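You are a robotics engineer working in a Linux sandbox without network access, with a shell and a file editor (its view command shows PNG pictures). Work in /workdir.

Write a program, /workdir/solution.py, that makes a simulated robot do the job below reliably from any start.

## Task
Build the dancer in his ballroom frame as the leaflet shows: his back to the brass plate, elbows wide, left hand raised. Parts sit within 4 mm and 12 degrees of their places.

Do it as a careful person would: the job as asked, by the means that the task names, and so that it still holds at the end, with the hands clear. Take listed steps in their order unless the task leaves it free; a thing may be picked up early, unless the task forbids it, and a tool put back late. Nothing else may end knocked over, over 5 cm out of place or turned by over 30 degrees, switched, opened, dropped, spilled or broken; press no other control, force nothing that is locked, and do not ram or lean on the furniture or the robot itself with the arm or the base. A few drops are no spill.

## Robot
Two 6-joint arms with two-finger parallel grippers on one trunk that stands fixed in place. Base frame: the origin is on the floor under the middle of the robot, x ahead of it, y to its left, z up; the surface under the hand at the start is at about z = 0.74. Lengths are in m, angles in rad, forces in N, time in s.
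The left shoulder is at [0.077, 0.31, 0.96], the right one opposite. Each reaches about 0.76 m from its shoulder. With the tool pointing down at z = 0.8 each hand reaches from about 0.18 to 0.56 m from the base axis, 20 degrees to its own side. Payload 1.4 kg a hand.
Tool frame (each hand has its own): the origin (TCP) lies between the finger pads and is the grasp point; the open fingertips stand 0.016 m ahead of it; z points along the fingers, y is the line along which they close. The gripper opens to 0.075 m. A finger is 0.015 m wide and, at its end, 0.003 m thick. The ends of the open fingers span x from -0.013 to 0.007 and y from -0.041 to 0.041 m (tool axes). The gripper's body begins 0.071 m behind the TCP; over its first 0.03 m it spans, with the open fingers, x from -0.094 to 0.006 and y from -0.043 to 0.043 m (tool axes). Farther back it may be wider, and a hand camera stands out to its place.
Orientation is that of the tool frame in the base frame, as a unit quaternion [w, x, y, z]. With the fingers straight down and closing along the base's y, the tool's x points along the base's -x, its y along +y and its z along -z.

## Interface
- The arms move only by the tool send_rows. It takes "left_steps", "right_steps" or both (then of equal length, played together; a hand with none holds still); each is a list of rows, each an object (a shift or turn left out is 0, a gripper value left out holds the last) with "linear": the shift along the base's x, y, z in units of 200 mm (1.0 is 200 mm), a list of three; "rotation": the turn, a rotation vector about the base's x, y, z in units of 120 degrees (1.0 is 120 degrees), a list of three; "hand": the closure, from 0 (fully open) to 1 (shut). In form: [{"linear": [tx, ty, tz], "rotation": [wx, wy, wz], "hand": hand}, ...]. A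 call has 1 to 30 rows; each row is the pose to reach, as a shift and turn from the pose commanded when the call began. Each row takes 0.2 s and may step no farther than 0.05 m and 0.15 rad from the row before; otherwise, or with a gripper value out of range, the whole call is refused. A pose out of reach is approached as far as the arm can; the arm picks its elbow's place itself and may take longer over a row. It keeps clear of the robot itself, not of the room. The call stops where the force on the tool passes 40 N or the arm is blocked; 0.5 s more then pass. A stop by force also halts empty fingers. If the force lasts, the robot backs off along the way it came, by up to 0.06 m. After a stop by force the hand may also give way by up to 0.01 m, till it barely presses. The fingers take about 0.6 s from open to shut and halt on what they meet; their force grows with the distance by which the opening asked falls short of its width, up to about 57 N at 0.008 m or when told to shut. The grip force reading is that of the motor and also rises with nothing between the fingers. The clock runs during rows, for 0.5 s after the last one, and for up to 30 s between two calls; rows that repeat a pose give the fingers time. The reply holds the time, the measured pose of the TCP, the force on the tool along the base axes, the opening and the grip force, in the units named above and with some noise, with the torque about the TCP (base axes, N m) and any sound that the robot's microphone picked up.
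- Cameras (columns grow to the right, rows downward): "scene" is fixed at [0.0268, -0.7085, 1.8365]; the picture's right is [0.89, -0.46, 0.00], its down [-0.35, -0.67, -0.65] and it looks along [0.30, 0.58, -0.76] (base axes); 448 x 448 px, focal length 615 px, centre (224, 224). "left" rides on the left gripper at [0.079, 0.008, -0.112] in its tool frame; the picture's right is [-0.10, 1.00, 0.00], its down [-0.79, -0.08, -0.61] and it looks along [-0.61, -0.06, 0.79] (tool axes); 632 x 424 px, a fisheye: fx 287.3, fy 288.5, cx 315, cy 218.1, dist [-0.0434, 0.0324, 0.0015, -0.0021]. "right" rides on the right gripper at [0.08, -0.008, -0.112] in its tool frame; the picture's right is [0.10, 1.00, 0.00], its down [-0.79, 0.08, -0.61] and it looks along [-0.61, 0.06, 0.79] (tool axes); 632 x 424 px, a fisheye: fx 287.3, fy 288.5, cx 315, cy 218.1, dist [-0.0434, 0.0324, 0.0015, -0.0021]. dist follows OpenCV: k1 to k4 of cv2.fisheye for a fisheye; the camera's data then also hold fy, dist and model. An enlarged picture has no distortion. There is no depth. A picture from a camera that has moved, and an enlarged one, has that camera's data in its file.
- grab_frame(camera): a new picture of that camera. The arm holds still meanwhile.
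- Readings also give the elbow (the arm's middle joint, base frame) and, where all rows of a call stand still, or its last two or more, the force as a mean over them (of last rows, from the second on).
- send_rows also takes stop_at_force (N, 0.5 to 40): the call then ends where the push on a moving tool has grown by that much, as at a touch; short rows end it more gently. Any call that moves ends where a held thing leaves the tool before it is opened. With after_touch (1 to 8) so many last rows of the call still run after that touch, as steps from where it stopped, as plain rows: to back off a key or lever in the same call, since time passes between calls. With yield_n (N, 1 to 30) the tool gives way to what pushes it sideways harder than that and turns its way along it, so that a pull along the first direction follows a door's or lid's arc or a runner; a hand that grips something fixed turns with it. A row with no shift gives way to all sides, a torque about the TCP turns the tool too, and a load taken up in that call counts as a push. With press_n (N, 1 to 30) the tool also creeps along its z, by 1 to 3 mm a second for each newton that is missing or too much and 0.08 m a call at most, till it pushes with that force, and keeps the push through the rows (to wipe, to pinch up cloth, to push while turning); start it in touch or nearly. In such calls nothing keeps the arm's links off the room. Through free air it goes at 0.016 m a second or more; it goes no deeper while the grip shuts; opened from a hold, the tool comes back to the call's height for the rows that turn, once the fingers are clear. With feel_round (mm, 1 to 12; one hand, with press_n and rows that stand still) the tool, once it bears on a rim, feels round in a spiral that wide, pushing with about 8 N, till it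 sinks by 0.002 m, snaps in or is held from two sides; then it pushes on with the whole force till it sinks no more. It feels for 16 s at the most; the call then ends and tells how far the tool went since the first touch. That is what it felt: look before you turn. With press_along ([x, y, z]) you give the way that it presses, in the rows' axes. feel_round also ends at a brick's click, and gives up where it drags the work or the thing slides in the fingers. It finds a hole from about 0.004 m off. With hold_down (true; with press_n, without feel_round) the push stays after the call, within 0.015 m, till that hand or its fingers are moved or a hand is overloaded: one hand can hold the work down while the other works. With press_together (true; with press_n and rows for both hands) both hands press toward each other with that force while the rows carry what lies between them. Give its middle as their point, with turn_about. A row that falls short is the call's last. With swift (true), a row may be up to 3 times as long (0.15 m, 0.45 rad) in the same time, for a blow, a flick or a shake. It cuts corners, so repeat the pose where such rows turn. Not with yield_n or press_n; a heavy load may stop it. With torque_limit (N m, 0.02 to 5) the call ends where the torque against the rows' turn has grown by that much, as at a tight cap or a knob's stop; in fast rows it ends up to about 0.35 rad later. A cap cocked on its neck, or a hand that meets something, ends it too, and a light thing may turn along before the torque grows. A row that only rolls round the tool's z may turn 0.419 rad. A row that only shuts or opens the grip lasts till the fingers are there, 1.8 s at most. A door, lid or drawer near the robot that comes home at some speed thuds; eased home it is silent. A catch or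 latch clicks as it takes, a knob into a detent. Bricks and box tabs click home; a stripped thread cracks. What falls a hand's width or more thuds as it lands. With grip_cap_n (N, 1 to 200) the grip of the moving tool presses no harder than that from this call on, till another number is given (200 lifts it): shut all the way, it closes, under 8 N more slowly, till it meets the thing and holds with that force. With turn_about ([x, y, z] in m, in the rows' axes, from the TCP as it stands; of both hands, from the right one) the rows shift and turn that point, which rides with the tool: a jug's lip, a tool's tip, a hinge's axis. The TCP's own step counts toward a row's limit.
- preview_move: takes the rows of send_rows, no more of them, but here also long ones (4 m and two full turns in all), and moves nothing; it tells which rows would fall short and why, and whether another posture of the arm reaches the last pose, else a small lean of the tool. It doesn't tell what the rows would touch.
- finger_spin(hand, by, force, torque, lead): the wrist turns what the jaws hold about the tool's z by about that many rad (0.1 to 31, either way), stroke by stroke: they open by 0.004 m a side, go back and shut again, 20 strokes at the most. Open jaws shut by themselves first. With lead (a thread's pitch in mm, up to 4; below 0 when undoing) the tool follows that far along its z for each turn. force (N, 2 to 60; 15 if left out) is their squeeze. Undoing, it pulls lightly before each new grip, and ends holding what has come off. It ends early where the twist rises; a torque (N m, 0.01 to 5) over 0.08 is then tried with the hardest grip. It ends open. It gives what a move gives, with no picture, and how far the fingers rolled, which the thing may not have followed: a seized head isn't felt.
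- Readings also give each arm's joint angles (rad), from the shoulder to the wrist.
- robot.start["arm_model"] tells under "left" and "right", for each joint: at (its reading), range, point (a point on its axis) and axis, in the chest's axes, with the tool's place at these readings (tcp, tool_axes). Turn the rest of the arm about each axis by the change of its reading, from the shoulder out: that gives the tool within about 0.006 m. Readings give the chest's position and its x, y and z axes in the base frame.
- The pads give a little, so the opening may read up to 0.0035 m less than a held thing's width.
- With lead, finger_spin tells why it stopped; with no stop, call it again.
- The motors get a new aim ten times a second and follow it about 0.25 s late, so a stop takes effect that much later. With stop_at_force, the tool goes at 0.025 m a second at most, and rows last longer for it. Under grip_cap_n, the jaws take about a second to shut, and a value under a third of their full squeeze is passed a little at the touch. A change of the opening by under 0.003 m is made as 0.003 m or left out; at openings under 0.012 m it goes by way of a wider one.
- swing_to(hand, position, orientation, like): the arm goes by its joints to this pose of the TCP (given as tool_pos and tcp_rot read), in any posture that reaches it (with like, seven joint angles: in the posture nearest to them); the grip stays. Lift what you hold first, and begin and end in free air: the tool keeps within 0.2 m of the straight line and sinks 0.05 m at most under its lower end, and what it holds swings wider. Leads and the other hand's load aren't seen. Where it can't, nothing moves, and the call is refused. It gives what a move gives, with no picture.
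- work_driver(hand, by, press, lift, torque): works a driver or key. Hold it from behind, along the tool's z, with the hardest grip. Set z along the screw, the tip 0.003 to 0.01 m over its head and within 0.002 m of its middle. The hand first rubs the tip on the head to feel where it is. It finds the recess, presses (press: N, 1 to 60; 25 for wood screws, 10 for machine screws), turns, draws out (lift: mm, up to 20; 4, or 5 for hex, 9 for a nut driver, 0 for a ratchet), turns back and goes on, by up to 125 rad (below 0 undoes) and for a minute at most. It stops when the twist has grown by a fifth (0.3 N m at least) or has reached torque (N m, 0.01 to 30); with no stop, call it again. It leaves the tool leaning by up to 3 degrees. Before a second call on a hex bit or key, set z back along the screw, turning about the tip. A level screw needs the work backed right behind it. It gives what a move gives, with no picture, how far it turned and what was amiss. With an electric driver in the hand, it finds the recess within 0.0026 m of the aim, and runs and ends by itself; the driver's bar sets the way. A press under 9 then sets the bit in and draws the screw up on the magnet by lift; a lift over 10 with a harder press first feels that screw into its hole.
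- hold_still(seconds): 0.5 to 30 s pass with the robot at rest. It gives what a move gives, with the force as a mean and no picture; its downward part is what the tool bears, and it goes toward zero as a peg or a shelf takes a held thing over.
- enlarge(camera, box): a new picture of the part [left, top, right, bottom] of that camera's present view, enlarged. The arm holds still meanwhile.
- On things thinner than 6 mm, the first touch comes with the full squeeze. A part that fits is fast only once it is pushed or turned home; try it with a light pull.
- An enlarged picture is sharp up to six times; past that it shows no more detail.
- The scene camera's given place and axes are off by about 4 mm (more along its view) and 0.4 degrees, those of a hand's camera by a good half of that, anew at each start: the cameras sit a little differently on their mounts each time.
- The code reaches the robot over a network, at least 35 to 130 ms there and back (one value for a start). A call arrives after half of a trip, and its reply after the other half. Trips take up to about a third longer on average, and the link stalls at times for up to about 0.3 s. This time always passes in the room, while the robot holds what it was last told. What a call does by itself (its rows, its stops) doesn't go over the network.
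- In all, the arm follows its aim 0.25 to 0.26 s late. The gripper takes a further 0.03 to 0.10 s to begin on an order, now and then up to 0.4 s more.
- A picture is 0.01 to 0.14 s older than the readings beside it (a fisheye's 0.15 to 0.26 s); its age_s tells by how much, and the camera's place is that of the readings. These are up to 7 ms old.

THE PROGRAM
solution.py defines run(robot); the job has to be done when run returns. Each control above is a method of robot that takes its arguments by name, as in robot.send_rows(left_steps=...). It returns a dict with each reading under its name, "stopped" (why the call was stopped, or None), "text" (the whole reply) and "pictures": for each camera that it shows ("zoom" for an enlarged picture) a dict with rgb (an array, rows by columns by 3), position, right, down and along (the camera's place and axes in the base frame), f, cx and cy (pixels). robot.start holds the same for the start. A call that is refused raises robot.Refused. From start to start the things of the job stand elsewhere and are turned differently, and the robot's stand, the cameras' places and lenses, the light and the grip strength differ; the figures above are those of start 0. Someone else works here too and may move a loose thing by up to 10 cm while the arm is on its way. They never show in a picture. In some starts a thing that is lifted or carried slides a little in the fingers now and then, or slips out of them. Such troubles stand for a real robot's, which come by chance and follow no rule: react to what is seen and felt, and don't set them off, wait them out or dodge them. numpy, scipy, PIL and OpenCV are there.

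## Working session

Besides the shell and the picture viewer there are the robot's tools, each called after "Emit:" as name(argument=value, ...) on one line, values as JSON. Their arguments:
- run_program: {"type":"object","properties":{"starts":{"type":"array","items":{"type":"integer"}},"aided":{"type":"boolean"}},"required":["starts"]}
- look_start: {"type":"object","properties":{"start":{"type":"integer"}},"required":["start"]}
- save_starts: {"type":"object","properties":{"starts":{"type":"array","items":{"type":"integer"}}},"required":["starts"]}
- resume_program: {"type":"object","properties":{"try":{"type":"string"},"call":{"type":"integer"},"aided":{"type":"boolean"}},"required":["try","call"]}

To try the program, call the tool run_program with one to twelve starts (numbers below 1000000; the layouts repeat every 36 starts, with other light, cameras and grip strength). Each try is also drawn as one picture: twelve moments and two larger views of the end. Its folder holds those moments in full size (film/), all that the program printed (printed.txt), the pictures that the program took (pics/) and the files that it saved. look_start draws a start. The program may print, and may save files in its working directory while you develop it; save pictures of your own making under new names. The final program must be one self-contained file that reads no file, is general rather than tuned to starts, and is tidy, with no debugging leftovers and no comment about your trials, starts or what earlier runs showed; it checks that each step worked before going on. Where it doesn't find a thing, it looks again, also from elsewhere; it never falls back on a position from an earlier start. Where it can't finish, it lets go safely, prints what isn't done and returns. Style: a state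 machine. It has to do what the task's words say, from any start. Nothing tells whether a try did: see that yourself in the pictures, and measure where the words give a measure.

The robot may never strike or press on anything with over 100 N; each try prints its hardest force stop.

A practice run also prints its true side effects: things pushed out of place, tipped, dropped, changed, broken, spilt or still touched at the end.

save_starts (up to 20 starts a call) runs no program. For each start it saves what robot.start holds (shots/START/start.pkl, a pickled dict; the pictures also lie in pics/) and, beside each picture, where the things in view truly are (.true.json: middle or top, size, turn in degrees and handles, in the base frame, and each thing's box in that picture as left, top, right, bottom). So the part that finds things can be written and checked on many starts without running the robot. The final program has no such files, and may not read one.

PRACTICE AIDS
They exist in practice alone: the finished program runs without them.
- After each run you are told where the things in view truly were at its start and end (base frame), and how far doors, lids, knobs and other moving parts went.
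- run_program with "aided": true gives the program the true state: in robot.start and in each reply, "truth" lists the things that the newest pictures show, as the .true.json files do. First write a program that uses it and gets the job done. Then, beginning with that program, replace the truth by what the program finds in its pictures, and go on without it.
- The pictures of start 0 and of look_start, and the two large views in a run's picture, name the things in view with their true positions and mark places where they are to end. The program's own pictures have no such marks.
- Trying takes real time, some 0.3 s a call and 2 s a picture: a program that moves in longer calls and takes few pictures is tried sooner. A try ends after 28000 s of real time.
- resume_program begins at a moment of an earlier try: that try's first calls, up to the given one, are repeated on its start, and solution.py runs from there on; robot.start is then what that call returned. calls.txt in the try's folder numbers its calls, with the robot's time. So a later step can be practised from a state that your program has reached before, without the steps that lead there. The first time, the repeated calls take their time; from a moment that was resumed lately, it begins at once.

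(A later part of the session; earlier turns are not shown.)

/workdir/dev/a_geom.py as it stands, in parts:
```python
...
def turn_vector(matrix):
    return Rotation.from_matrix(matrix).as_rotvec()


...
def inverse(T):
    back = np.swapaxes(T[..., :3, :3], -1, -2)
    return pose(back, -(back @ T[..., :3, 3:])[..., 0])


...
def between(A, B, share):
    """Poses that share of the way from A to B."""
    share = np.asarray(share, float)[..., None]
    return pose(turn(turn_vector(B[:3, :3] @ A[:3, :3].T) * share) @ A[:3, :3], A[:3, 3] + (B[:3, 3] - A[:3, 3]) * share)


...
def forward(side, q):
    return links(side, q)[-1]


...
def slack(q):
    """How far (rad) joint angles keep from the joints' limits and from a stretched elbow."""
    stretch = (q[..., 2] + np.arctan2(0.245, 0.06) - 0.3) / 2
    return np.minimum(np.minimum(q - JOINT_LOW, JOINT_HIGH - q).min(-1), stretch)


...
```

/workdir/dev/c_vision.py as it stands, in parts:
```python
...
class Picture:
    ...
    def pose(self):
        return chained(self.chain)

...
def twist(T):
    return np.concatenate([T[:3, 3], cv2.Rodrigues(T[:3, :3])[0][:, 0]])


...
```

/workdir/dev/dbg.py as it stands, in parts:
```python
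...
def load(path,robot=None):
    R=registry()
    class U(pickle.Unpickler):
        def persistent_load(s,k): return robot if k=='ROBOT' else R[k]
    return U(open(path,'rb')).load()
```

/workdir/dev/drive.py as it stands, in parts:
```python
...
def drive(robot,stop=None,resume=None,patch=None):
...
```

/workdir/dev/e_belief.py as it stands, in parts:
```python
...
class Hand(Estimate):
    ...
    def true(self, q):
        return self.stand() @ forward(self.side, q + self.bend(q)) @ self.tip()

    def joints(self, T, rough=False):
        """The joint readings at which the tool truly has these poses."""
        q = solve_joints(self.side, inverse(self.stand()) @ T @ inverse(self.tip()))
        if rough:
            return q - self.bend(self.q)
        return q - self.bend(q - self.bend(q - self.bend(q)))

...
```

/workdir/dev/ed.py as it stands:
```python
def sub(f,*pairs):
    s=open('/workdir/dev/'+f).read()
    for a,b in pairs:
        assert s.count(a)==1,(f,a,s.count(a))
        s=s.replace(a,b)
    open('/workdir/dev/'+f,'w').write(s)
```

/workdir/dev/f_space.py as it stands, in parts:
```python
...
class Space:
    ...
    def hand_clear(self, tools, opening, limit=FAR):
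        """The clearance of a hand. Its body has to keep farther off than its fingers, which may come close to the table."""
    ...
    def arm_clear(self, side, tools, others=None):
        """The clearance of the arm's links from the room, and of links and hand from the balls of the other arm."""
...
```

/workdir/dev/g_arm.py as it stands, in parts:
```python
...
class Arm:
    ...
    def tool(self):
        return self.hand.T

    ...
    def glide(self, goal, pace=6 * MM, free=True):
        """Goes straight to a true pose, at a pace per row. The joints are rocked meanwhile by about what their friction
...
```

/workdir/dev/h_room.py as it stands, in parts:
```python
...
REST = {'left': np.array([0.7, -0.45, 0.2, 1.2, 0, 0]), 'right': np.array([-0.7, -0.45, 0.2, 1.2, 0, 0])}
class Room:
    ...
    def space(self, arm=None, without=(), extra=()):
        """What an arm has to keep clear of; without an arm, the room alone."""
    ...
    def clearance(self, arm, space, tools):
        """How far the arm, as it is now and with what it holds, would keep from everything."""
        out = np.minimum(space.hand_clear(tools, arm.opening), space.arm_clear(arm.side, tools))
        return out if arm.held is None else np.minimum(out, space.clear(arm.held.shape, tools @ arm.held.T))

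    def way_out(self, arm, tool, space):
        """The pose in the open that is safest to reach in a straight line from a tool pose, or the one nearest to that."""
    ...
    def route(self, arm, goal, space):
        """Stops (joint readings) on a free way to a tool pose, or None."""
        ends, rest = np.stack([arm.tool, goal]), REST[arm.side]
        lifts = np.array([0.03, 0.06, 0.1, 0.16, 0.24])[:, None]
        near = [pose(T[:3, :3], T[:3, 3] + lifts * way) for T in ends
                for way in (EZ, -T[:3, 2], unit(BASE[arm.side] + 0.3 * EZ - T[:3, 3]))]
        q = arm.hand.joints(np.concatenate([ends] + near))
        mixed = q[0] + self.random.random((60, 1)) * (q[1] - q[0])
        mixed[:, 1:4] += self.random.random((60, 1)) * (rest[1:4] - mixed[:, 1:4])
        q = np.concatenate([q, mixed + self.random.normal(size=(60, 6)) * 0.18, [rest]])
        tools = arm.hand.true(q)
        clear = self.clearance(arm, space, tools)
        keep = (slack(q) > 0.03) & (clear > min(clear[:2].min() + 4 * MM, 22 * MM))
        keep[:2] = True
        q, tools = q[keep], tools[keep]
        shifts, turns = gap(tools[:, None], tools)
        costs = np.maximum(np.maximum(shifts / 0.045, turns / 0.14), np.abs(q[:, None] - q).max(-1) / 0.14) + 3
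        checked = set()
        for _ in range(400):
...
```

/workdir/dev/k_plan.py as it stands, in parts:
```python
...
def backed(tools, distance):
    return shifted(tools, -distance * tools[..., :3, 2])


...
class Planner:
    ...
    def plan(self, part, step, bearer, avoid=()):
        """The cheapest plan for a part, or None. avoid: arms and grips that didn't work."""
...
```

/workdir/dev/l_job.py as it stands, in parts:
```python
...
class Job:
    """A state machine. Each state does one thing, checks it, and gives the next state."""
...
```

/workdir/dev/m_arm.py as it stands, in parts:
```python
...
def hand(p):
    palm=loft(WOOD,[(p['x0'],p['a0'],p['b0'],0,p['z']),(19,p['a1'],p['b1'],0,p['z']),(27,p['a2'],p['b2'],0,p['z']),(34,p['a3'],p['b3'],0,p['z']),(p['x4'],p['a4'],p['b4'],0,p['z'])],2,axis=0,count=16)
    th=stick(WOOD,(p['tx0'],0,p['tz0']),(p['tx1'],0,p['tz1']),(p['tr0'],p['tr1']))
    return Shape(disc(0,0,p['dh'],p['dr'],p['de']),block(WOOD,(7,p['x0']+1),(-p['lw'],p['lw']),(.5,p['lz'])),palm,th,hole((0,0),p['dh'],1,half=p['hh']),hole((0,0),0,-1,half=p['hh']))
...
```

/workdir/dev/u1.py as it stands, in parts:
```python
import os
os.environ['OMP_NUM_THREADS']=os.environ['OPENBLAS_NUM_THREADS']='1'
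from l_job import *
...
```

View /workdir/start0/pics/000_scene.png

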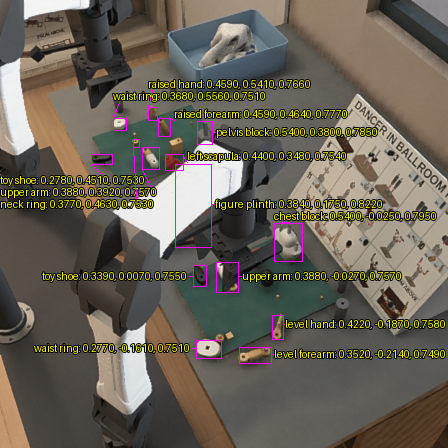

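```bash
cd /workdir/dev; cat i_match.py dbg.py viz.py vs.py ed.py; cat /workdir/runs/024_start2/log.txt | head -60
```

```text
from h_room import *


# ---------------------------------------------------------------- finding shapes in pictures

def scan(pictures, poses, points, paints, weights):
    """How well probe points show their paints in each pose; a negative weight asks for another paint."""
    probes, score = apply(poses, points), np.zeros(len(poses))
    for picture in pictures:
        pixels = picture.project(probes)
        match = looks_like(picture.sample(pixels, 1), paints) - 0.4
        score += (match * picture.open_at(pixels)) @ weights
    return score


def flat_poses(base, xs, ys, yaws=(0,)):
    x, y, yaw = grid(xs, ys, yaws)
    return base @ pose(about(2, yaw), np.stack([x, y, 0 * x], 1))


def flat(T):
    """The nearest pose that stands level on the table."""
    return pose(about(2, np.arctan2(T[1, 0], T[0, 0])), [T[0, 3], T[1, 3], TABLE_HEIGHT])


def sharp_edges(values, floor):
    """How surely each pixel lies on a sharp edge, and twice the angle of that edge's normal."""
    gx, gy = (cv2.Sobel(values, -1, *order, scale=0.25) * np.float32([1, 1.3, 1.3]) for order in ((1, 0), (0, 1)))
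    cosine, sine = (cv2.GaussianBlur(product.sum(-1), (0, 0), 0.9) for product in (gx * gx - gy * gy, 2 * gx * gy))
    strength = np.sqrt(np.hypot(cosine, sine))
    sharp = np.square((strength - 0.6 * cv2.blur(strength, (9, 9)) - 0.4 * cv2.erode(strength, np.ones((7, 7)))).clip(0))
    return sharp / (sharp + (floor + np.percentile(strength, 30)) ** 2), np.arctan2(sine, cosine)


PART_PAINTS = np.array([GREY, BLACK, WHITE, WOOD, RED])
WAYS = sphere(150)
CELLS, BINS, EDGE_POINTS, FACE_POINTS = 14, 8, 56, 24


def evidence(pictures, points):
    """For each paint of the parts, how much the pictures tell of an unknown thing at the points."""
    total, count = np.zeros((len(points), len(PART_PAINTS))), np.full(len(points), 0.6)
    for picture in pictures:
        pixels = picture.project(points)
        seen = np.flatnonzero(picture.open_at(pixels))
        if len(seen):
            level = int(picture.fisheye is None)
            values = picture.levels()[level] - picture.grey
            free = cv2.resize(picture.bare.astype(np.uint8), values.shape[1::-1], interpolation=cv2.INTER_NEAREST)
            distance = cv2.distanceTransform((sharp_edges(values, 0.022)[0] * free < 0.5).astype(np.uint8), cv2.DIST_L2, 3)
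            column, row = (pixels[seen] / 2 ** level).astype(int).T
            scale = picture.scale(apply(inverse(picture.pose), points[seen]))
            weight = (scale / 2000).clip(0.2, 1)
            near = np.exp(-(distance[row, column].clip(max=1000) * 2 ** level / scale / (7 * MM)) ** 2)
            total[seen] += looks_like(values[row, column, None], PART_PAINTS) * (near * weight)[:, None]
            count[seen] += weight
    return total / count[:, None]


def even(count, wanted):
    return np.linspace(0, max(count - 1, 0), wanted).round().astype(int)


@functools.cache
def sketches(shape):
    """From each of the ways: points of the contour and of the faces, the contour's normals, the faces' paints, weights."""
    skin, normals, paints = shape.skin(shape.radius / 8)
    found = []
    for way in WAYS:
        eye = shape.middle + 0.35 * way
        contour = shape.contour(eye, shape.radius / CELLS)
        facing = np.flatnonzero((normals @ way > 0.4) & ~shape.hides(skin, eye) & (paints <= RED))
        facing = facing if len(facing) else np.flatnonzero(paints <= RED)
        edge, face = even(len(contour['points']), EDGE_POINTS), facing[even(len(facing), FACE_POINTS)]
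        weights = np.where(contour['kinds'][edge] == CREASE, 0.5, 1) * len(contour['points']) / EDGE_POINTS
        found.append((np.concatenate([contour['points'][edge], skin[face]]) - shape.middle, contour['across'][edge],
                      paints[face], np.append(weights, np.full(FACE_POINTS, 0.5 * weights.sum() / FACE_POINTS))))
    return [np.array(column, np.float32) for column in zip(*found)]


@functools.cache
def rests(shape):
    """The directions (own axes) that can point up when the shape lies on a table, and how steady it is then."""
    cloud = np.random.default_rng(0).uniform(-1, 1, (6000, 3)) * shape.half + shape.middle
    centre = cloud[shape.depth(cloud) < 0].mean(0)
    hull, ups = ConvexHull(shape.hull), sphere(3000)
    ups = np.concatenate([-hull.equations[:, :3], ups])
    heights = -((shape.hull - centre) @ ups.T).min(0)
    found = []
    for k in np.argsort(heights[:len(hull.equations)]):
        angles = np.arccos((ups @ ups[k]).clip(-1, 1))
        if heights[k] <= heights[angles < 6 * DEG].min() + 0.1 * MM and all(ups[k] @ up < np.cos(12 * DEG) for up in found):
            found.append(ups[k])
    return np.array(found)


@functools.cache
def attitudes(shape):
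    """Rotations that cover all the ways in which a shape may lie, and a bonus for the steady ones."""
    steady, others = rests(shape), sphere(130)
    ups = np.concatenate([steady, others[(others @ steady.T).max(1) < np.cos(9 * DEG)]])
    level = np.swapaxes(frame(ups, [0.8, 0.5, 0.33]), 1, 2)
    rotations = about(2, np.arange(28) * 2 * np.pi / 28) @ level[:, None]
    return rotations.reshape(-1, 3, 3).astype(np.float32), np.repeat(np.arange(len(ups)) < len(steady), 28)


def patch(picture, centre, axes, cell, half):
    """Maps of edges by direction and of paints, across the view around a point. They are positive where they agree."""
    steps = (np.arange(4 * half + 2) - 2 * half - 0.5) * cell / 2
    pixels = picture.project(centre + steps[None, :, None] * axes[:, 0] + steps[:, None, None] * axes[:, 1])
    stride = np.linalg.norm(pixels[2 * half, 2 * half] - pixels[2 * half, 2 * half + 1])
    values = picture.sample(pixels, int(np.clip(np.log2(stride) + 0.3, 0, 4)))
    worth, angle = sharp_edges(values, 0.012 * min(stride, 1) ** 0.5)
    edges = worth[..., None] * (0.5 + 0.5 * np.cos(angle[..., None] - np.arange(BINS, dtype=np.float32) * 2 * np.pi / BINS)) ** 3
    edges = cv2.GaussianBlur(cv2.dilate(edges, np.ones((3, 3))), (0, 0), 1.3)
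    maps = np.dstack([edges * 1.3 - 0.35, looks_like(values[:, :, None], PART_PAINTS) - 0.55]) * picture.open_at(pixels)[..., None]
    return cv2.resize(maps.astype(np.float32), (2 * half + 1, 2 * half + 1), interpolation=cv2.INTER_AREA)


def guesses(shape, pictures, spot, space, lifts, count):
    """The best rough poses, with their scores, of a shape that lies near a spot."""
    rotations, steady = attitudes(shape)
    points, across, paints, weights = sketches(shape)
    cell = shape.radius / CELLS
    low = -(rotations[:, 2] @ (shape.hull - shape.middle).T).min(1)
    floor = np.append(spot[:2], space.ground(spot + square(0.4 * shape.radius) @ np.eye(2, 3)).min())
    centre = floor + np.median(low) * EZ
    reach = np.arange(-6, 6.1, 1.2) * cell
    offsets = np.stack(grid(reach, reach, lifts), 1)
    total = np.zeros((len(rotations), len(offsets)), np.float32)
    for picture in pictures:
        way = unit(picture.pose[:3, 3] - centre)
        axes = frame(-way, [0.3, 0.9, 0.1]).astype(np.float32)
        k = ((way @ rotations) @ WAYS.T).argmax(1)
        flat = np.swapaxes(rotations, 1, 2) @ axes[:, :2]
        cells = np.rint((points[k] @ flat + ((low - np.median(low))[:, None] * axes[2, :2])[:, None]) / cell).astype(np.int32)
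        normals = across[k] @ flat
        bins = np.rint(np.arctan2(normals[..., 1], normals[..., 0]) * BINS / np.pi).astype(np.int32) % BINS
        shifts, which = np.unique(np.rint(offsets @ axes[:, :2] / cell).astype(int), axis=0, return_inverse=True)
        inner = int(np.abs(cells).max())
        side, half = 2 * inner + 1, inner + int(np.abs(shifts).max())
        maps = patch(picture, centre, axes, cell, half)
        windows = np.stack([maps[y:y + side, x:x + side].ravel() for x, y in shifts + half - inner], 1)
        index = ((cells[..., 1] + inner) * side + cells[..., 0] + inner) * maps.shape[2] \
            + np.hstack([bins, BINS + paints[k].astype(np.int32)])
        templates = csr_matrix((weights[k].ravel(), index.ravel(), np.arange(len(k) + 1) * index.shape[1]), (len(k), len(windows)))
        total += (templates @ windows)[:, which.ravel()]
    best = total.argmax(1)
    scores = total[np.arange(len(best)), best] * (1 + 0.08 * steady) * cell / MM / len(pictures)
    poses = pose(rotations, floor + offsets[best] + low[:, None] * EZ) @ pose(position=-shape.middle)
    found = []
    for _ in range(count):
        k = scores.argmax()
        found.append((scores[k], poses[k]))
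        scores[gap(poses, poses[k])[1] < 35 * DEG] = -np.inf
    return found


class Match:
    """A shape fitted to pictures from a rough pose. Its score (mm) is the length of contour that they bear out."""

    def __init__(self, shape, T, pictures, blockers, space, play=1.0):
        self.shape, self.pictures, self.blockers = shape, pictures, blockers
        centred = Node(T @ pose(position=shape.middle), np.array([0.2 * shape.radius, 0.25]) * play)
        chain = [centred, Node(pose(position=-shape.middle))]
        views = [(picture, [(shape, chain)], blockers) for picture in pictures]
        fit = Fit(views, ladder(max(0.2 * shape.radius * play, 2 * MM)), 110)
        self.T = chained(chain)
        self.judge(fit, space)
        fit.undo()

    def judge(self, fit, space):
        shape, shown = self.shape, [trace for trace in fit.traces if trace.count > 8]
        self.score = self.share = 0.0
        if shown:
            supports = np.concatenate([trace.support() for trace in shown])
            weights = np.concatenate([np.where(t.found['kinds'] == CREASE, 0.5, 1) * t.spacing / MM for t in shown])
            self.share = float(supports @ weights / weights.sum())
            self.paint = np.mean([self.painted(trace.picture) for trace in shown])
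            self.hover = min(space.above(shape, self.T), max(space.apart(shape, self.T[None])[0], 0)) if space else 0
            self.score = (self.share - 0.3 + 0.4 * (self.paint - 0.7) - 25 * max(abs(self.hover) - 3 * MM, 0)) \
                * weights.sum() / len(self.pictures)

    def painted(self, picture):
        """How well the faces show their paints."""
        points, normals, paints = self.shape.skin(self.shape.radius / 8)
        eye = apply(inverse(self.T), picture.pose[:3, 3])
        facing = (np.sum(normals * unit(eye - points), 1) > 0.4) & ~self.shape.hides(points, eye)
        pixels = picture.project(apply(self.T, points[facing]))
        seen = picture.open_at(pixels)
        return looks_like(picture.sample(pixels[seen][None])[0], paints[facing][seen], (1.3, 1.2, 1.2)).mean() if seen.any() else 0.7
"""dev harness: call counting, checkpoints"""
import pickle,io,time,os,sys,resource
import numpy as np
from b_shape import Shape
def registry():
    R={}
    for mod in list(sys.modules.values()):
        if getattr(mod,'__file__',None) and '/workdir/dev/' in mod.__file__ and os.path.basename(mod.__file__)[1]=='_':
            for k,v in vars(mod).items():
                if isinstance(v,Shape): R[k]=v
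                elif isinstance(v,(list,dict)) and k.isupper():
                    for kk,vv in (v.items() if isinstance(v,dict) else enumerate(v)):
                        if isinstance(vv,Shape): R[f'{k}/{kk}']=vv
    return R
class Spy:
    def __init__(s,robot,first=0):
        s.robot=robot;s.start=robot.start;s.Refused=robot.Refused;s.n=first;s.last=robot.start;s.t0=time.time();s.clock=0
    def __getattr__(s,name):
        f=getattr(s.robot,name)
        def call(**k):
            r=f(**k);s.n+=1;s.last=r;s.clock=r.get('clock',s.clock)
            if r.get('stopped') or 'short' in r.get('text',''): print('   !!',s.n,name,r.get('stopped'),[l for l in r['text'].split('\n') if 'short' in l])
            for l in r.get('text','').split('\n'):
                if 'sound' in l.lower() or 'heard' in l.lower(): print('   !!',s.n,l)
            return r
        return call
    def stamp(s): return f"[{s.n} t={s.clock:.0f} real={time.time()-s.t0:.0f} cpu={time.process_time():.0f} mem={resource.getrusage(0).ru_maxrss//1024}]"
def dump(obj,path):
    ids={id(v):k for k,v in registry().items()}
    class P(pickle.Pickler):
        def persistent_id(s,o):
            if isinstance(o,Spy): return 'ROBOT'
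            if isinstance(o,Shape): return ids.get(id(o))
    with open(path,'wb') as f: P(f).dump(obj)
def load(path,robot=None):
    R=registry()
    class U(pickle.Unpickler):
        def persistent_load(s,k): return robot if k=='ROBOT' else R[k]
    return U(open(path,'rb')).load()
from c_vision import *
from sheet import sheet
import pickle,json
np.set_printoptions(precision=2,suppress=True,linewidth=170)
def draw(pic,things,blockers=(),zoom=1,count=260,crop=None,gain=None,tint=None):
    im=pic.rgb.astype(np.float32);im=(im*(gain or min(3,125/np.median(im.mean(2))))).clip(0,255).astype(np.uint8)
    off=np.zeros(2)
    if crop is not None:
        uv=pic.project(crop);c=(uv.min(0)+uv.max(0))/2;w=(uv.max(0)-uv.min(0)).max()*.62;off=c-w;zoom=640/(2*w)
        im=cv2.warpAffine(im,np.array([[zoom,0,-off[0]*zoom],[0,zoom,-off[1]*zoom]]),(640,640),flags=cv2.INTER_CUBIC)
    elif zoom!=1:
        im=cv2.warpAffine(im,np.array([[zoom,0,0],[0,zoom,0.]]),(int(im.shape[1]*zoom),int(im.shape[0]*zoom)),flags=cv2.INTER_CUBIC)
    im=np.ascontiguousarray(im)
    placed=[(s,chained(c)) for s,c in list(things)+list(blockers)]
    for k,(s,c) in enumerate(things):
        t=Trace(pic,s,c,placed[:k]+placed[k+1:],0.001,count)
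        if t.count:
            for u,w in zip((pic.project(apply(chained(c),t.found['points']))-off)*zoom,t.support()):
                cv2.circle(im,(int(u[0]*16),int(u[1]*16)),20,tint or ((0,255,255) if w>0.4 else (255,0,255)),-1,cv2.LINE_AA,4)
    return im
def truth(S):
    out={}
    for c in ('scene','left','right'):
        for t in json.load(open(f'/workdir/shots/{S}/pics/000_{c}.true.json'))['things']: out[(t['name'],tuple(t['centre']))]=t
    return list(out.values())
def plane_view(pic,T,size,px=900,grid=5):
    """the plane z=0 of pose T, resampled with a mm grid"""
    w,h=(size,size) if np.isscalar(size) else size;k=px/w
    x,y=np.meshgrid((np.arange(px)-px/2)/k,-(np.arange(int(h*k))-int(h*k)/2)/k)
    uv=pic.project(apply(T,np.stack([x,y,0*x],-1)*MM)).astype(np.float32)
    im=cv2.remap(pic.rgb,uv,None,cv2.INTER_CUBIC).astype(np.float32);im=(255*(im/np.percentile(im,99.5)).clip(0,1)**.75).astype(np.uint8)
    for gx in np.arange(-(w//2//grid)*grid,w/2,grid):
        for gy in np.arange(-(h//2//grid)*grid,h/2,grid):
            big=gx%(2*grid)==0 and gy%(2*grid)==0
            cv2.circle(im,(int(px/2+gx*k),int(h*k/2-gy*k)),3 if gx==0==gy else 2 if big else 1,(255,255,0) if big else (0,255,255),-1)
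    return im
import cv2,numpy as np,sys
d=sys.argv[1];ims=[cv2.imread(f'/workdir/runs/{d}/v/{int(n):04d}.jpg') for n in sys.argv[2:]]
ims=[cv2.resize(i,None,fx=min(900/i.shape[1],450/i.shape[0]),fy=min(900/i.shape[1],450/i.shape[0]),interpolation=cv2.INTER_AREA) for i in ims]
ims=[np.pad(i,((0,450-i.shape[0]),(0,900-i.shape[1]),(0,0))) for i in ims]
for i,n in zip(ims,sys.argv[2:]): cv2.putText(i,n,(3,14),0,0.5,(0,255,255),1)
if len(ims)>1 and len(ims)%2: ims.append(ims[0]*0)
cv2.imwrite('/workdir/pics/t.png',ims[0] if len(ims)==1 else np.vstack([np.hstack(ims[k:k+2]) for k in range(0,len(ims),2)]))
def sub(f,*pairs):
    s=open('/workdir/dev/'+f).read()
    for a,b in pairs:
        assert s.count(a)==1,(f,a,s.count(a))
        s=s.replace(a,b)
    open('/workdir/dev/'+f,'w').write(s)
[286 t=0 real=0 cpu=0 mem=93] ALIGN left shin 
   glided [ -0.    0.3 144.1   3.4   2.4   0.9]
   peg 2 shin:0.89 plinth:0.86 finger:0.91 off [  0.2   1.3 144.4   4.4   1.5  -1.5] hold [-0.2 -0.1  0.5 -2.7  5.3 -6.2]
   glided [  0.6   0.6 139.7   3.1  -3.4  -1.3]
   peg 2 shin:0.90 plinth:0.87 finger:0.56 finger:0.91 off [  0.9   0.8 139.6   3.5   0.7  -2.8] hold [-0.2 -0.1  0.5 -3.7  2.8 -6.9]
[294 t=466 real=16 cpu=1 mem=146] THREAD left shin 
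(0, 0, 0) above [ 1.1 -0.4  2.8 -2.6 -0.3 -3.2] tap [ 0.6  1.  -1.6  9.3 -6.8  2.5]
(0, 0, 2) above [-0.   0.8  2.6 -3.3 -5.2 33.8] tap [ 0.8 -0.3 -2.5  5.8 -9.3 38.2]
(0, 0, -2) above [  0.1  -2.1   1.9   1.2   4.9 -33.1] tap [  0.2   0.1  -2.2   7.2  -2.1 -33.6]
(0, 0, 4) above [-0.4 -0.4  2.7 -4.7 -3.8 70.7] tap [-0.2 -0.5 -6.6  1.6 -3.1 70.9]
(0, 0, -4) above [ -0.7  -0.9   0.6   4.4   5.7 -69.4] tap [  0.7   0.3  -1.    7.3  -8.  -69. ]
   peg 2 shin:0.81 plinth:0.84 finger:0.89 finger:0.40 off [  0.7  -0.4 136.9  -2.5  13.1 -71.9] hold [ -0.   -0.1   0.5  -5.6 -14.1 -10.6]
(0, 0, 6) above [ -0.7  -0.8   2.7  -5.8  -6.  101.5] tap [  0.6  -0.4  -2.6  -0.8 -10.3 107. ]
(0, 0, -6) above [  -0.    -1.     1.4    2.6    6.1 -106.1] tap [   0.8    0.7   -0.7    5.5   -5.8 -100.6]
(0, 0, 0) above [ 0.2  0.1  2.6 -3.6 -5.8 -1.3] tap [ 0.2 -0.4 -1.9  1.2 -5.2  1.3]
(0, 0, 9) above [  1.   -0.9   1.6  -2.9  -1.7 151.6] tap [  1.4   0.4  -1.2   7.1  -9.9 157.8]
(0, 0, -9) above [  -0.7   -0.6    2.4    2.4    5.9 -156.7] tap [   0.4   -0.2   -1.3    6.3   -2.  -153.6]
   peg 2 shin:0.74 plinth:0.81 finger:0.91 finger:0.29 off [   0.6    0.7  137.2    2.4   17.1 -148.3] hold [  0.5  -0.1  -0.3  -1.3 -30.8 -10.1]
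(1, 0, 0) above [ 0.3 -0.2  1.9 -2.3  3.7 -0.3] tap [ 1.3  1.  -1.1  5.7 -6.7  6.4]
(-1, 0, 0) above [-0.6 -0.6  2.7  0.4  0.1  0.8] tap [  0.8  -0.1  -2.1   5.  -10.   -2.5]
(0, 1, 0) above [-0.7  1.2  3.5  0.9 -1.7  2.3] tap [ 0.4  2.8 -0.1  8.7 -4.9  7.8]
(0, -1, 0) above [-0.5 -0.8  1.7 -3.6  1.8  2.9] tap [ 1.3 -0.2 -2.   5.1 -4.6 -2.5]
(2, 0, 0) above [ 2.2 -0.1  3.5  0.6 -3.8  1.3] tap [ 2.5  2.4 -0.  16.3 -6.9  0.2]
   peg 2 shin:0.73 plinth:0.82 finger:0.50 finger:0.36 off [  2.1  -0.1 136.3  -6.4   6.    6.2] hold [  0.4  -0.   -0.7   3.5 -42.1  -8.2]
(-2, 0, 0) above [-1.1 -0.8  1.9 -0.5  8.3 -4.4] tap [  0.3   2.7  -0.1  17.9 -13.2  -3.5]
(0, 2, 0) above [-0.4  2.1  4.4  1.9  0.5  1.1] tap [ 0.4  4.  -0.2 13.4 -6.3  2.3]
(0, -2, 0) above [ 0.2 -0.4  2.4 -0.5 -1.7 -2. ] tap [ 1.1 -0.4 -2.   8.9 -6.8 -0.4]
(0, 0, 0) above [-0.1 -0.   3.1  2.9 -1.2  3.2] tap [ 1.4  0.3 -1.8  1.5 -4.4  0.4]
[360 t=641 real=230 cpu=2 mem=164] END
```

```bash
cd /workdir/runs/024_start2; ls pics | tail -32 | tr '\n' ' '; python3 -c "
import json,glob,numpy as np
np.set_printoptions(precision=4,suppress=True)
for f in sorted(glob.glob('pics/*.json'))[-14:]:
    d=json.load(open(f));print(f,np.array(d['position']),np.array(d['along']),round(d['f']))
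"; tail -5 calls.txt; cat /workdir/runs/020_start7/log.txt | tail -40; tail -12 /workdir/runs/020_start8/log.txt
```

```text
325_zoom.json 325_zoom.png 328_zoom.json 328_zoom.png 329_zoom.json 329_zoom.png 332_zoom.json 332_zoom.png 333_zoom.json 333_zoom.png 352_zoom.json 352_zoom.png 353_zoom.json 353_zoom.png 371_zoom.json 371_zoom.png 372_zoom.json 372_zoom.png 391_zoom.json 391_zoom.png 392_zoom.json 392_zoom.png pics/325_zoom.json [0.142  0.1538 1.0225] [ 0.9963  0.0838 -0.0199] 1072
pics/328_zoom.json [0.3872 0.3157 0.9513] [ 0.1208 -0.9869  0.1062] 602
pics/329_zoom.json [0.1418 0.1539 1.0222] [ 0.9962  0.0841 -0.0201] 1235
pics/332_zoom.json [0.3867 0.3154 0.9459] [ 0.1203 -0.9866  0.1096] 627
pics/333_zoom.json [0.1415 0.1537 1.022 ] [ 0.9962  0.084  -0.0207] 1270
pics/352_zoom.json [0.3947 0.3159 0.9422] [ 0.0541 -0.9925  0.1091] 655
pics/353_zoom.json [0.1408 0.1535 1.0191] [ 0.9961  0.0856 -0.0208] 1307
pics/371_zoom.json [0.4073 0.3163 0.9407] [-0.0333 -0.992   0.1212] 650
pics/372_zoom.json [0.1404 0.1533 1.0174] [ 0.9961  0.0858 -0.0221] 1312
pics/391_zoom.json [0.3858 0.313  0.9377] [ 0.1247 -0.982   0.1419] 656
pics/392_zoom.json [0.1404 0.1534 1.0169] [ 0.996   0.0858 -0.0222] 1315
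356 630.1 s send_rows
357 632.7 s send_rows
358 634.9 s send_rows
359 638.7 s send_rows
360 641.1 s send_rows
   lowered [  0.4   0.3  77.8  -0.1 -10.7  -3.6]
   lowered [  1.3  -0.5  56.9   4.3 -13.1  -3.5]
   lowered [  0.1   0.2  36.6   2.8 -11.3  -2.5]
   lowered [  0.9   0.1  15.5   1.7 -13.1  -4.1]
   lowered [  1.2  -0.   13.8   2.2 -12.8  -5.5]
   lowered [  1.1   0.2  12.8   1.5 -12.8  -2.7]
[155 t=216 real=554 cpu=87 mem=345] VERIFY left shoe 
   examine 2 shoe 0.74/68 0.74/68 0.49/28 0.48/28 0.42/18 5 best 0.74 moved [ 0.3 -0.1  2.1  3.4  3.  -5.2]
   verify True [ 0.4 -0.1  2.9  0.1  1.6 -1.9]
   seated [ 0.1 -0.1  1.   4.7  3.1 -6.5]
[157 t=216 real=558 cpu=87 mem=345] CHOOSE left shoe 
[157 t=216 real=563 cpu=92 mem=345] APPROACH right shoe left table c11.0 w21 rel0
   examine 2 shoe 0.82/97 0.34/7 0.43/16 0.67/72 4 best 0.82 moved [ -0.8   0.1   0.6 -11.1   0.5   0.1]
[168 t=243 real=591 cpu=94 mem=345] TAKE right shoe 
   take miss [ 0.   0.1 -3.1  1.6 -2.5 -0.6] sag [ 1.5  1.2 -0.6 -0.1 -1.2  1.6]
   width 21.0 19.5
[174 t=255 real=604 cpu=95 mem=345] GAUGE right shoe 
   examine 2 shoe 0.93/96 0.39/12 0.36/8 0.65/56 4 best 0.93 moved [-0.   1.2 -3.3  0.1 -0.8  3. ]
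[176 t=255 real=607 cpu=95 mem=345] DECIDE right shoe 
[176 t=255 real=611 cpu=98 mem=345] PUT_DOWN right shoe left table c9.4 w20 rel0
   down [-0.6 -1.   0.9 -0.3 -0.8  1.2]
[185 t=278 real=636 cpu=98 mem=345] DECIDE right shoe 
[185 t=278 real=637 cpu=98 mem=345] APPROACH right shoe right seat c5.4 w51 rel13
   examine 2 shoe 0.91/108 0.61/57 0.59/44 0.83/88 4 best 0.91 moved [-0.1  0.   0.2  9.4  5.8  7.8]
[195 t=303 real=664 cpu=102 mem=345] TAKE right shoe 
   take miss [-0.1 -0.9 -3.2  3.1 -0.1 -1.5] sag [ 0.   3.6 -1.7  0.2 -3.2  0.1]
   width 51.1 49.6
[201 t=316 real=676 cpu=102 mem=345] GAUGE right shoe 
   examine 2 shoe 0.82/67 0.62/50 0.54/42 0.73/57 4 best 0.82 moved [   1.1    0.8   -0.3   76.1 -165.7   43.4]
[203 t=316 real=680 cpu=103 mem=345] DECIDE right shoe 
[203 t=316 real=683 cpu=105 mem=345] OFFER right shoe right air c15.9 w51 rel0
[209 t=341 real=716 cpu=106 mem=345] DECIDE right shoe 
[209 t=341 real=721 cpu=111 mem=345] APPROACH right shoe left air c11.5 w14 rel0
   examine 2 shoe 0.79/73 0.63/46 0.54/37 0.63/49 4 best 0.79 moved [ -2.   -1.1  -0.5 -92.3 144.3 -41.6]
[215 t=356 real=746 cpu=112 mem=345] TAKE right shoe 
   take miss [  1.9  13.1  -6.6 -44.3  22.5  -6.3] sag [-0.7  2.4 -6.7 -0.8  0.5 -2.5]
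   width 14.0 0.0
right shoe: the fingers missed the part
[222 t=370 real=765 cpu=112 mem=345] RECOVER right shoe 
[222 t=370 real=765 cpu=112 mem=345] END
   lowered [ 0.2 -0.6 46.4 -0.1 -1.1  0.7]
   lowered [ 0.2 -0.2 23.7 -4.4 -2.1 -1.2]
   lowered [ 0.3 -0.2 10.4 -1.5  0.5  1. ]
[167 t=231 real=552 cpu=76 mem=363] VERIFY left shoe 
   examine 2 shoe 0.81/47 0.80/44 0.80/43 0.77/41 4 best 0.81 moved [ -0.3  -0.3   2.8  12.1  37.3 -10.9]
   verify True [ -0.3  -0.5   3.   10.4  36.7 -10.7]
   seated [ 0.  -0.1  2.1  4.7  6.  -5. ]
[169 t=231 real=556 cpu=77 mem=363] CHOOSE left shoe 
[169 t=231 real=556 cpu=77 mem=363] APPROACH right shoe left seat c3.5 w21 rel24
right shoe: no free way for the right arm
[172 t=239 real=568 cpu=82 mem=363] RECOVER right shoe 
[172 t=239 real=568 cpu=82 mem=363] END
```

```bash
cd /workdir/dev; ls ../runs/020_start7/v | tr '\n' ' '; python3 vs.py 020_start7 195 203 215 218
```

```text
0121.jpg 0124.jpg 0129.jpg 0136.jpg 0139.jpg 0142.jpg 0145.jpg 0157.jpg 0168.jpg 0171.jpg 0176.jpg 0181.jpg 0195.jpg 0198.jpg 0203.jpg 0215.jpg 0218.jpg 
```

View /workdir/pics/t.png

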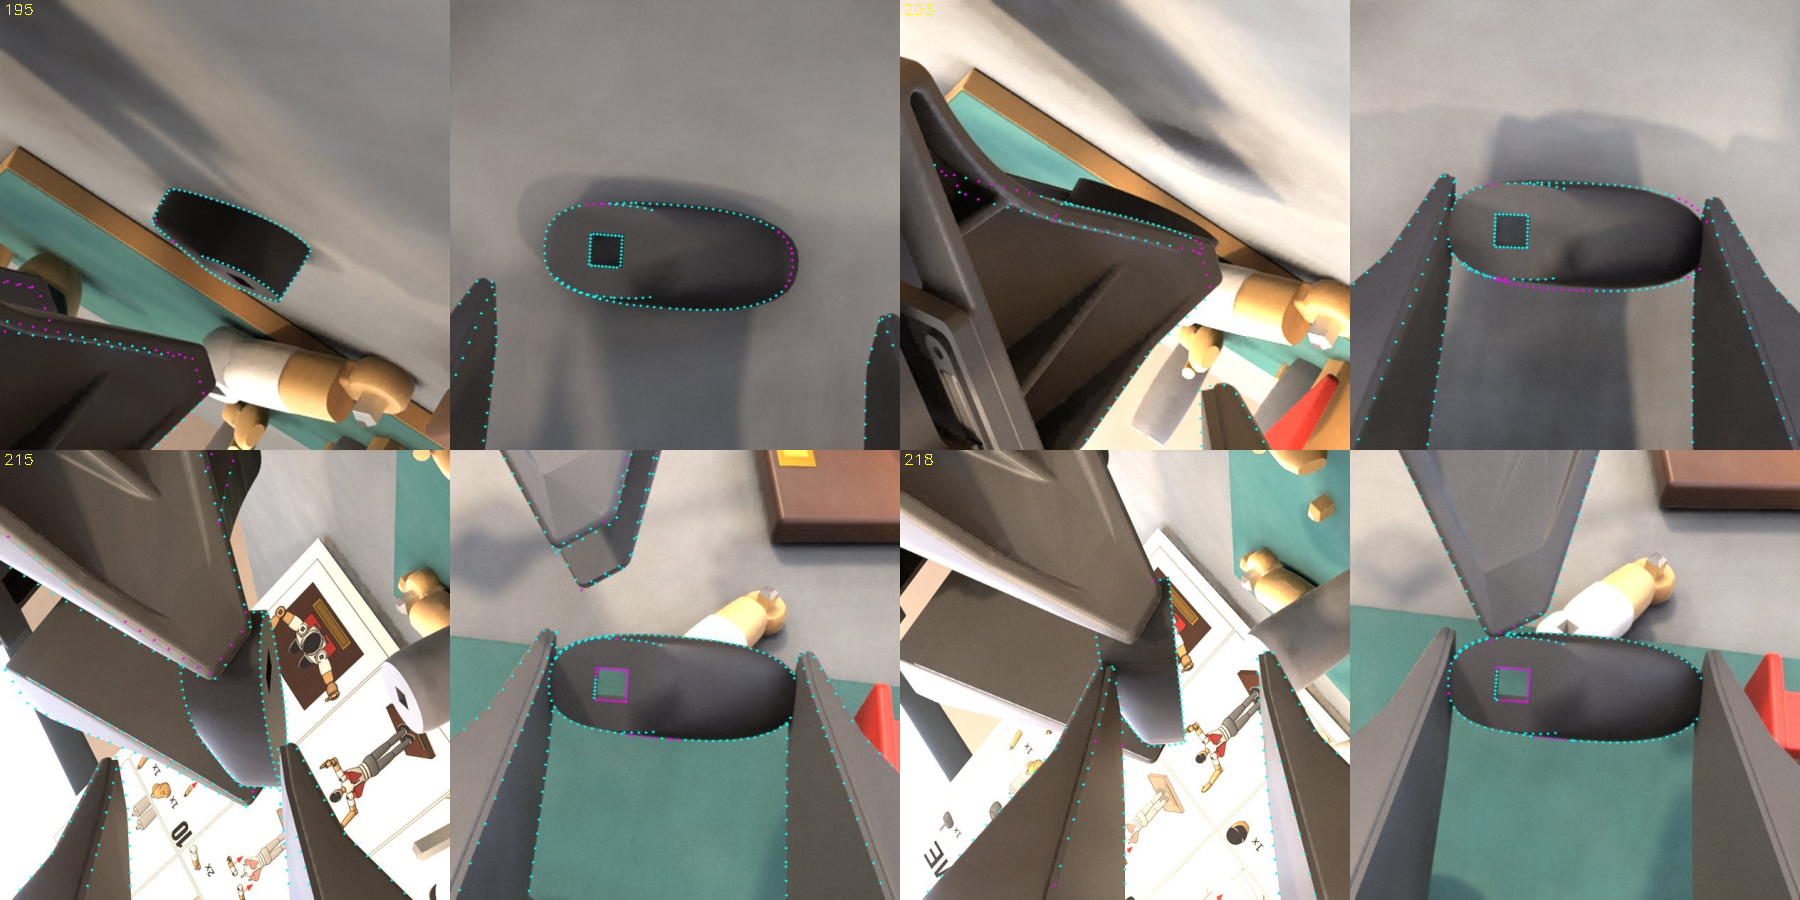

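```bash
cd /workdir
cat > solution.py <<'E'
import os
os.environ['OMP_NUM_THREADS']=os.environ['OPENBLAS_NUM_THREADS']='1'
import sys;sys.path.insert(0,'/workdir/dev')
import drive,pickle
from l_job import *
def patch(J):
    def take(J):
        arm=J.arm;room=J.room;robot=arm.robot
        def prev(T,n=1):
            A=between(arm.aim,forward(arm.side,arm.hand.joints(T)),np.arange(1,n+1)/n)
            turns = turn_vector(A[:, :3, :3] @ arm.aim[:3, :3].T) / (120 * DEG)
            shifts = (A[:, :3, 3] - arm.aim[:3, 3]) / 0.2
            rows = [dict(linear=s.tolist(), rotation=r.tolist()) for s, r in zip(shifts, turns)]
            return robot.preview_move(**{arm.side+'_steps':rows})
        goal=J.part.pose@J.plan.hold
        for d in (30,20,14,7,0):
            r=prev(backed(goal,d*MM));print(d,r['text'],[k for k in r])
        for d in (20,14,7,0):
            arm.glide(backed(goal,d*MM),4*MM,free=False)
            print(d,twist(inverse(backed(goal,d*MM))@arm.tool)*1000);print(robot.last['text'])
        return None
    Job.take=take
def run(robot):
    drive.drive(robot,resume=('/workdir/runs/020_start7/ck/0209_approach.pkl',209),patch=patch)
E
```

```text
(no output)
```

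Emit:
resume_program(try="runs/020_start7", call=209)

```text
start 7: the program ran to its end; ended at 366 s after 18 calls; force stops 0; side effects: fig shoe1 is still touched; picture: runs/025_start7/film.png
truly, at the start (base frame, m): figure plinth middle [0.464, 0.082, 0.822], turned -81.0 degrees; toy shoe middle [0.323, 0.273, 0.755], turned -90.0 degrees; toy shoe middle [0.321, -0.105, 0.755], turned -90.0 degrees; pelvis block middle [0.538, 0.271, 0.785], turned 53.0 degrees; chest block middle [0.54, -0.125, 0.795], turned -90.0 degrees; waist ring middle [0.3, 0.423, 0.753], turned 26.0 degrees; waist ring middle [0.29, -0.315, 0.745], turned -178.0 degrees; left scapula middle [0.459, 0.282, 0.775], turned -90.0 degrees; right scapula middle [0.457, -0.118, 0.775], turned -90.0 degrees; upper arm middle [0.389, 0.213, 0.749], turned 164.0 degrees; upper arm middle [0.393, -0.068, 0.755], turned 51.0 degrees; raised forearm middle [0.428, 0.417, 0.777], turned 28.0 degrees; level forearm middle [0.522, -0.229, 0.757], turned -68.0 degrees; raised hand middle [0.517, 0.48, 0.758], turned 44.0 degrees; level hand middle [0.429, -0.24, 0.759], turned 94.0 degrees; neck ring middle [0.388, 0.455, 0.75], turned 104.0 degrees
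truly, at the end (base frame, m): figure plinth middle [0.464, 0.082, 0.822], turned -81.0 degrees; toy shoe middle [0.467, 0.1, 0.765], turned -81.0 degrees; toy shoe middle [0.365, -0.15, 0.864], turned -88.0 degrees; pelvis block middle [0.538, 0.271, 0.785], turned 53.0 degrees; chest block middle [0.54, -0.125, 0.795], turned -90.0 degrees; waist ring middle [0.3, 0.423, 0.753], turned 26.0 degrees; waist ring middle [0.29, -0.315, 0.745], turned -178.0 degrees; left scapula middle [0.459, 0.282, 0.775], turned -90.0 degrees; right scapula middle [0.457, -0.118, 0.775], turned -90.0 degrees; upper arm middle [0.389, 0.213, 0.749], turned 164.0 degrees; upper arm middle [0.393, -0.068, 0.755], turned 51.0 degrees; raised forearm middle [0.428, 0.417, 0.777], turned 28.0 degrees; level forearm middle [0.522, -0.229, 0.757], turned -68.0 degrees; raised hand middle [0.517, 0.48, 0.758], turned 44.0 degrees; level hand middle [0.429, -0.24, 0.759], turned 94.0 degrees; neck ring middle [0.388, 0.455, 0.75], turned 104.0 degrees
```

```bash
cd /workdir; cat runs/025*/log.txt | cut -c1-900
```

```text
[209 t=0 real=0 cpu=1 mem=91] APPROACH right shoe left air c11.5 w14 rel0
   examine 2 shoe 0.79/71 0.63/47 0.56/40 0.61/46 4 best 0.79 moved [ -1.8  -1.1  -0.3 -90.7 140.1 -41.6]
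[218 t=355 real=29 cpu=2 mem=147] TAKE right shoe 
30 every row is in reach ['stopped', 'text', 'every row is in reach', 'pictures']
20 every row is in reach ['stopped', 'text', 'every row is in reach', 'pictures']
14 every row is in reach ['stopped', 'text', 'every row is in reach', 'pictures']
7 every row is in reach ['stopped', 'text', 'every row is in reach', 'pictures']
0 every row is in reach ['stopped', 'text', 'every row is in reach', 'pictures']
20 [ 0.   4.3  0.6 -6.1  5.6  1.7]
clock: 358.8
left_tool_pos: [0.3466, -0.1309, 0.8731]
left_tcp_rot: [0.227, -0.123, 0.839, -0.48]
left_ft_force: [-2.1, 1.5, -0.1]
left_ft_torque: [-0.02, -0.01, -0.01]
left_opening: 0.0274
left_gripper_force: 0.0
left_joint angles: [0.873, 0.529, 0.0, 2.185, -0.688, 1.471, 1.227]
left_elbow: [0.1588, 0.1829, 1.1879]
right_tool_pos: [0.3602, -0.1626, 0.879]
right_tcp_rot: [-0.348, 0.584, 0.613, 0.403]
right_ft_force: [1.2, -1.7, 0.1]
right_ft_torque: [-0.01, 0.02, 0.03]
right_opening: 0.0496
right_gripper_force: 57.9
right_joint angles: [-0.106, 0.538, 0.0, 2.201, 0.518, 0.45, 1.344]
right_elbow: [0.2139, -0.3161, 1.1871]
left joints allow a turn about the tool's z of: [3.316, -0.698]
chest position: [-0.0002, 0.0, 0.9601]
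chest axes: [[1.0, 0.0, 0.0], [0.0, 1.0, 0.0], [0.0, 0.0, 1.0]]
14 [-1.4  1.5 -1.  -2.3  3.3  1.5]
clock: 361.2
left_tool_pos: [0.3501, -0.135, 0.8742]
left_tcp_rot: [0.228, -0.123, 0.837, -0.481]
left_ft_force: [-1.4, 1.6, 1.6]
left_ft_torque: [0.06, 0.02, -0.05]
left_opening: 0.0274
left_gripper_force: 0.0
left_joint angles: [0.873, 0.541, 0.0, 2.166, -0.686, 1.473, 1.227]
left_elbow: [0.16, 0.1811, 1.1861]
right_tool_pos: [0.3602, -0.1626, 0.879]
right_tcp_rot: [-0.348, 0.584, 0.613, 0.403]
right_ft_force: [0.9, -1.1, 0.4]
right_ft_torque: [0.0, 0.03, 0.04]
right_opening: 0.0496
right_gripper_force: 57.7
right_joint angles: [-0.106, 0.538, 0.0, 2.201, 0.518, 0.45, 1.344]
right_elbow: [0.2139, -0.3161, 1.1871]
left joints allow a turn about the tool's z of: [3.316, -0.698]
chest position: [-0.0002, 0.0, 0.9601]
chest axes: [[1.0, 0.0, 0.0], [0.0, 1.0, 0.0], [0.0, 0.0, 1.0]]
7 [-1.2  0.  -0.4  2.7  2.6  2.7]
clock: 363.8
left_tool_pos: [0.3539, -0.1415, 0.8722]
left_tcp_rot: [0.229, -0.122, 0.836, -0.483]
left_ft_force: [0.6, 1.6, 1.4]
left_ft_torque: [0.02, 0.02, -0.01]
left_opening: 0.0274
left_gripper_force: 0.0
left_joint angles: [0.876, 0.567, 0.0, 2.131, -0.684, 1.475, 1.227]
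left_elbow: [0.1638, 0.1763, 1.183]
right_tool_pos: [0.3605, -0.1625, 0.8791]
right_tcp_rot: [-0.348, 0.584, 0.613, 0.403]
right_ft_force: [1.4, -0.4, 0.4]
right_ft_torque: [0.01, 0.0, 0.01]
right_opening: 0.0496
right_gripper_force: 57.8
right_joint angles: [-0.106, 0.538, 0.0, 2.201, 0.518, 0.45, 1.344]
right_elbow: [0.2139, -0.3161, 1.1871]
left joints allow a turn about the tool's z of: [3.316, -0.698]
chest position: [-0.0002, 0.0, 0.9601]
chest axes: [[1.0, 0.0, 0.0], [0.0, 1.0, 0.0], [0.0, 0.0, 1.0]]
0 [-1.4 -1.2 -1.5  2.3 -2.7  1.2]
clock: 366.3
left_tool_pos: [0.3572, -0.1464, 0.8709]
left_tcp_rot: [0.231, -0.124, 0.836, -0.483]
left_ft_force: [-2.4, 1.4, 1.1]
left_ft_torque: [0.03, 0.04, 0.01]
left_opening: 0.0274
left_gripper_force: 0.1
left_joint angles: [0.878, 0.585, 0.0, 2.107, -0.679, 1.482, 1.229]
left_elbow: [0.166, 0.1718, 1.1801]
right_tool_pos: [0.3605, -0.1625, 0.8791]
right_tcp_rot: [-0.348, 0.584, 0.613, 0.403]
right_ft_force: [1.0, -1.4, 0.4]
right_ft_torque: [0.02, 0.04, 0.04]
right_opening: 0.0496
right_gripper_force: 57.7
right_joint angles: [-0.106, 0.538, 0.0, 2.201, 0.518, 0.45, 1.344]
right_elbow: [0.2139, -0.3161, 1.1871]
left joints allow a turn about the tool's z of: [3.316, -0.698]
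chest position: [-0.0002, 0.0, 0.9601]
chest axes: [[1.0, 0.0, 0.0], [0.0, 1.0, 0.0], [0.0, 0.0, 1.0]]
[227 t=366 real=42 cpu=2 mem=147] END
```

```bash
cd /workdir/dev; cat > t11.py <<'E'
import sys
from l_job import *
import dbg
np.set_printoptions(precision=1,suppress=True,linewidth=200)
class R: start=None
J,name=dbg.load(sys.argv[1])
room=J.room
for arm in room.arms:
    sp=room.space(arm);T=arm.tool[None]
    print(arm.side,arm.tool[:3,3]*1000,arm.tool[:3,2],'q',np.round(arm.hand.q,2).tolist(),'slack',slack(arm.hand.q),'hand',sp.hand_clear(T,arm.opening)*1000,'arm',sp.arm_clear(arm.side,T)*1000, 'alone',room.clearance(arm,room.space(),T)*1000)
    T=arm.hand.true(REST[arm.side])[None]
    print('  rest',T[0,:3,3],room.clearance(arm,sp,T)*1000,room.route(arm,T[0],sp) is not None, (room.way_out(arm,arm.tool,sp)-arm.tool)[:3,3]*1000)
print(room.plinth.pose[:3,3])
E
python3 t11.py ../runs/020_start8/ck/0172_recover.pkl; tail -5 ../runs/020_start8/calls.txt; ls ../runs/020_start8/film
```

```text
left [375.5 165.8 811.8] [ 0.   0.5 -0.9] q [-0.69, 0.81, 0.01, 1.07, 0.43, 0.85] slack 0.4689937792128045 hand [18.6] arm [102.2] alone [18.6]
  rest [0.2 0.4 1.1] [25.] True [0. 0. 0.]
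right [249.1   9.2 949.3] [ 0.3  1.  -0.2] q [1.02, -0.11, 1.38, -1.2, 0.29, -1.12] slack 0.1006755262046588 hand [21.4] arm [18.6] alone [21.4]
  rest [ 0.2 -0.4  1.1] [25.] False [0. 0. 0.]
[0.4 0.2 0.7]
168 231.1 s enlarge
169 231.2 s enlarge
170 235.2 s send_rows
171 236.0 s send_rows
172 239.3 s send_rows
00_0s.png
01_11s.png
02_28s.png
03_42s.png
04_61s.png
05_74s.png
06_98s.png
07_111s.png
08_159s.png
09_178s.png
10_220s.png
11_239s.png
```

View /workdir/runs/020_start8/film/11_239s.png

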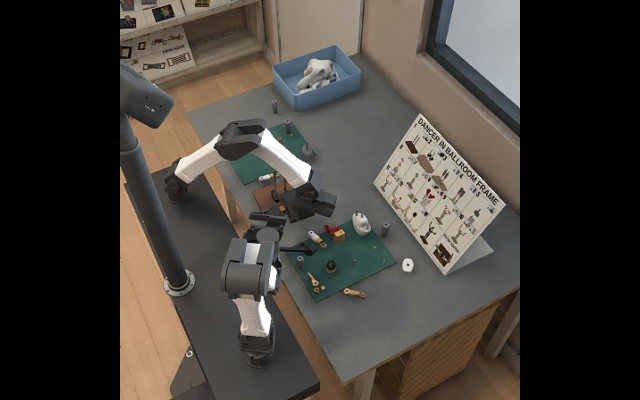

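```bash
cd /workdir/dev; python3 - <<'E'
from ed import sub
sub('h_room.py',
("""        q = np.concatenate([q, mixed + self.random.normal(size=(60, 6)) * 0.18, [rest]])
""","""        beside = q[:2, None] + self.random.normal(size=(2, 20, 6)) * 0.2
        q = np.concatenate([q, mixed + self.random.normal(size=(60, 6)) * 0.18, *beside, [rest]])
"""))
E
cat >> t11.py <<'E'
import time
arm=room.arms[1];sp=room.space(arm);T=arm.hand.true(REST[arm.side])
for k in range(6):
    t=time.time();r=room.route(arm,T,sp);print(None if r is None else len(r),time.time()-t)
E
python3 t11.py ../runs/020_start8/ck/0172_recover.pkl
```

```text
left [375.5 165.8 811.8] [ 0.   0.5 -0.9] q [-0.69, 0.81, 0.01, 1.07, 0.43, 0.85] slack 0.4689937792128045 hand [18.6] arm [102.2] alone [18.6]
  rest [0.2 0.4 1.1] [25.] True [0. 0. 0.]
right [249.1   9.2 949.3] [ 0.3  1.  -0.2] q [1.02, -0.11, 1.38, -1.2, 0.29, -1.12] slack 0.1006755262046588 hand [21.4] arm [18.6] alone [21.4]
  rest [ 0.2 -0.4  1.1] [25.] False [0. 0. 0.]
[0.4 0.2 0.7]
None 2.3192648887634277
None 2.244784116744995
None 2.2693076133728027
None 4.144549608230591
None 1.845865249633789
None 1.8538756370544434
```

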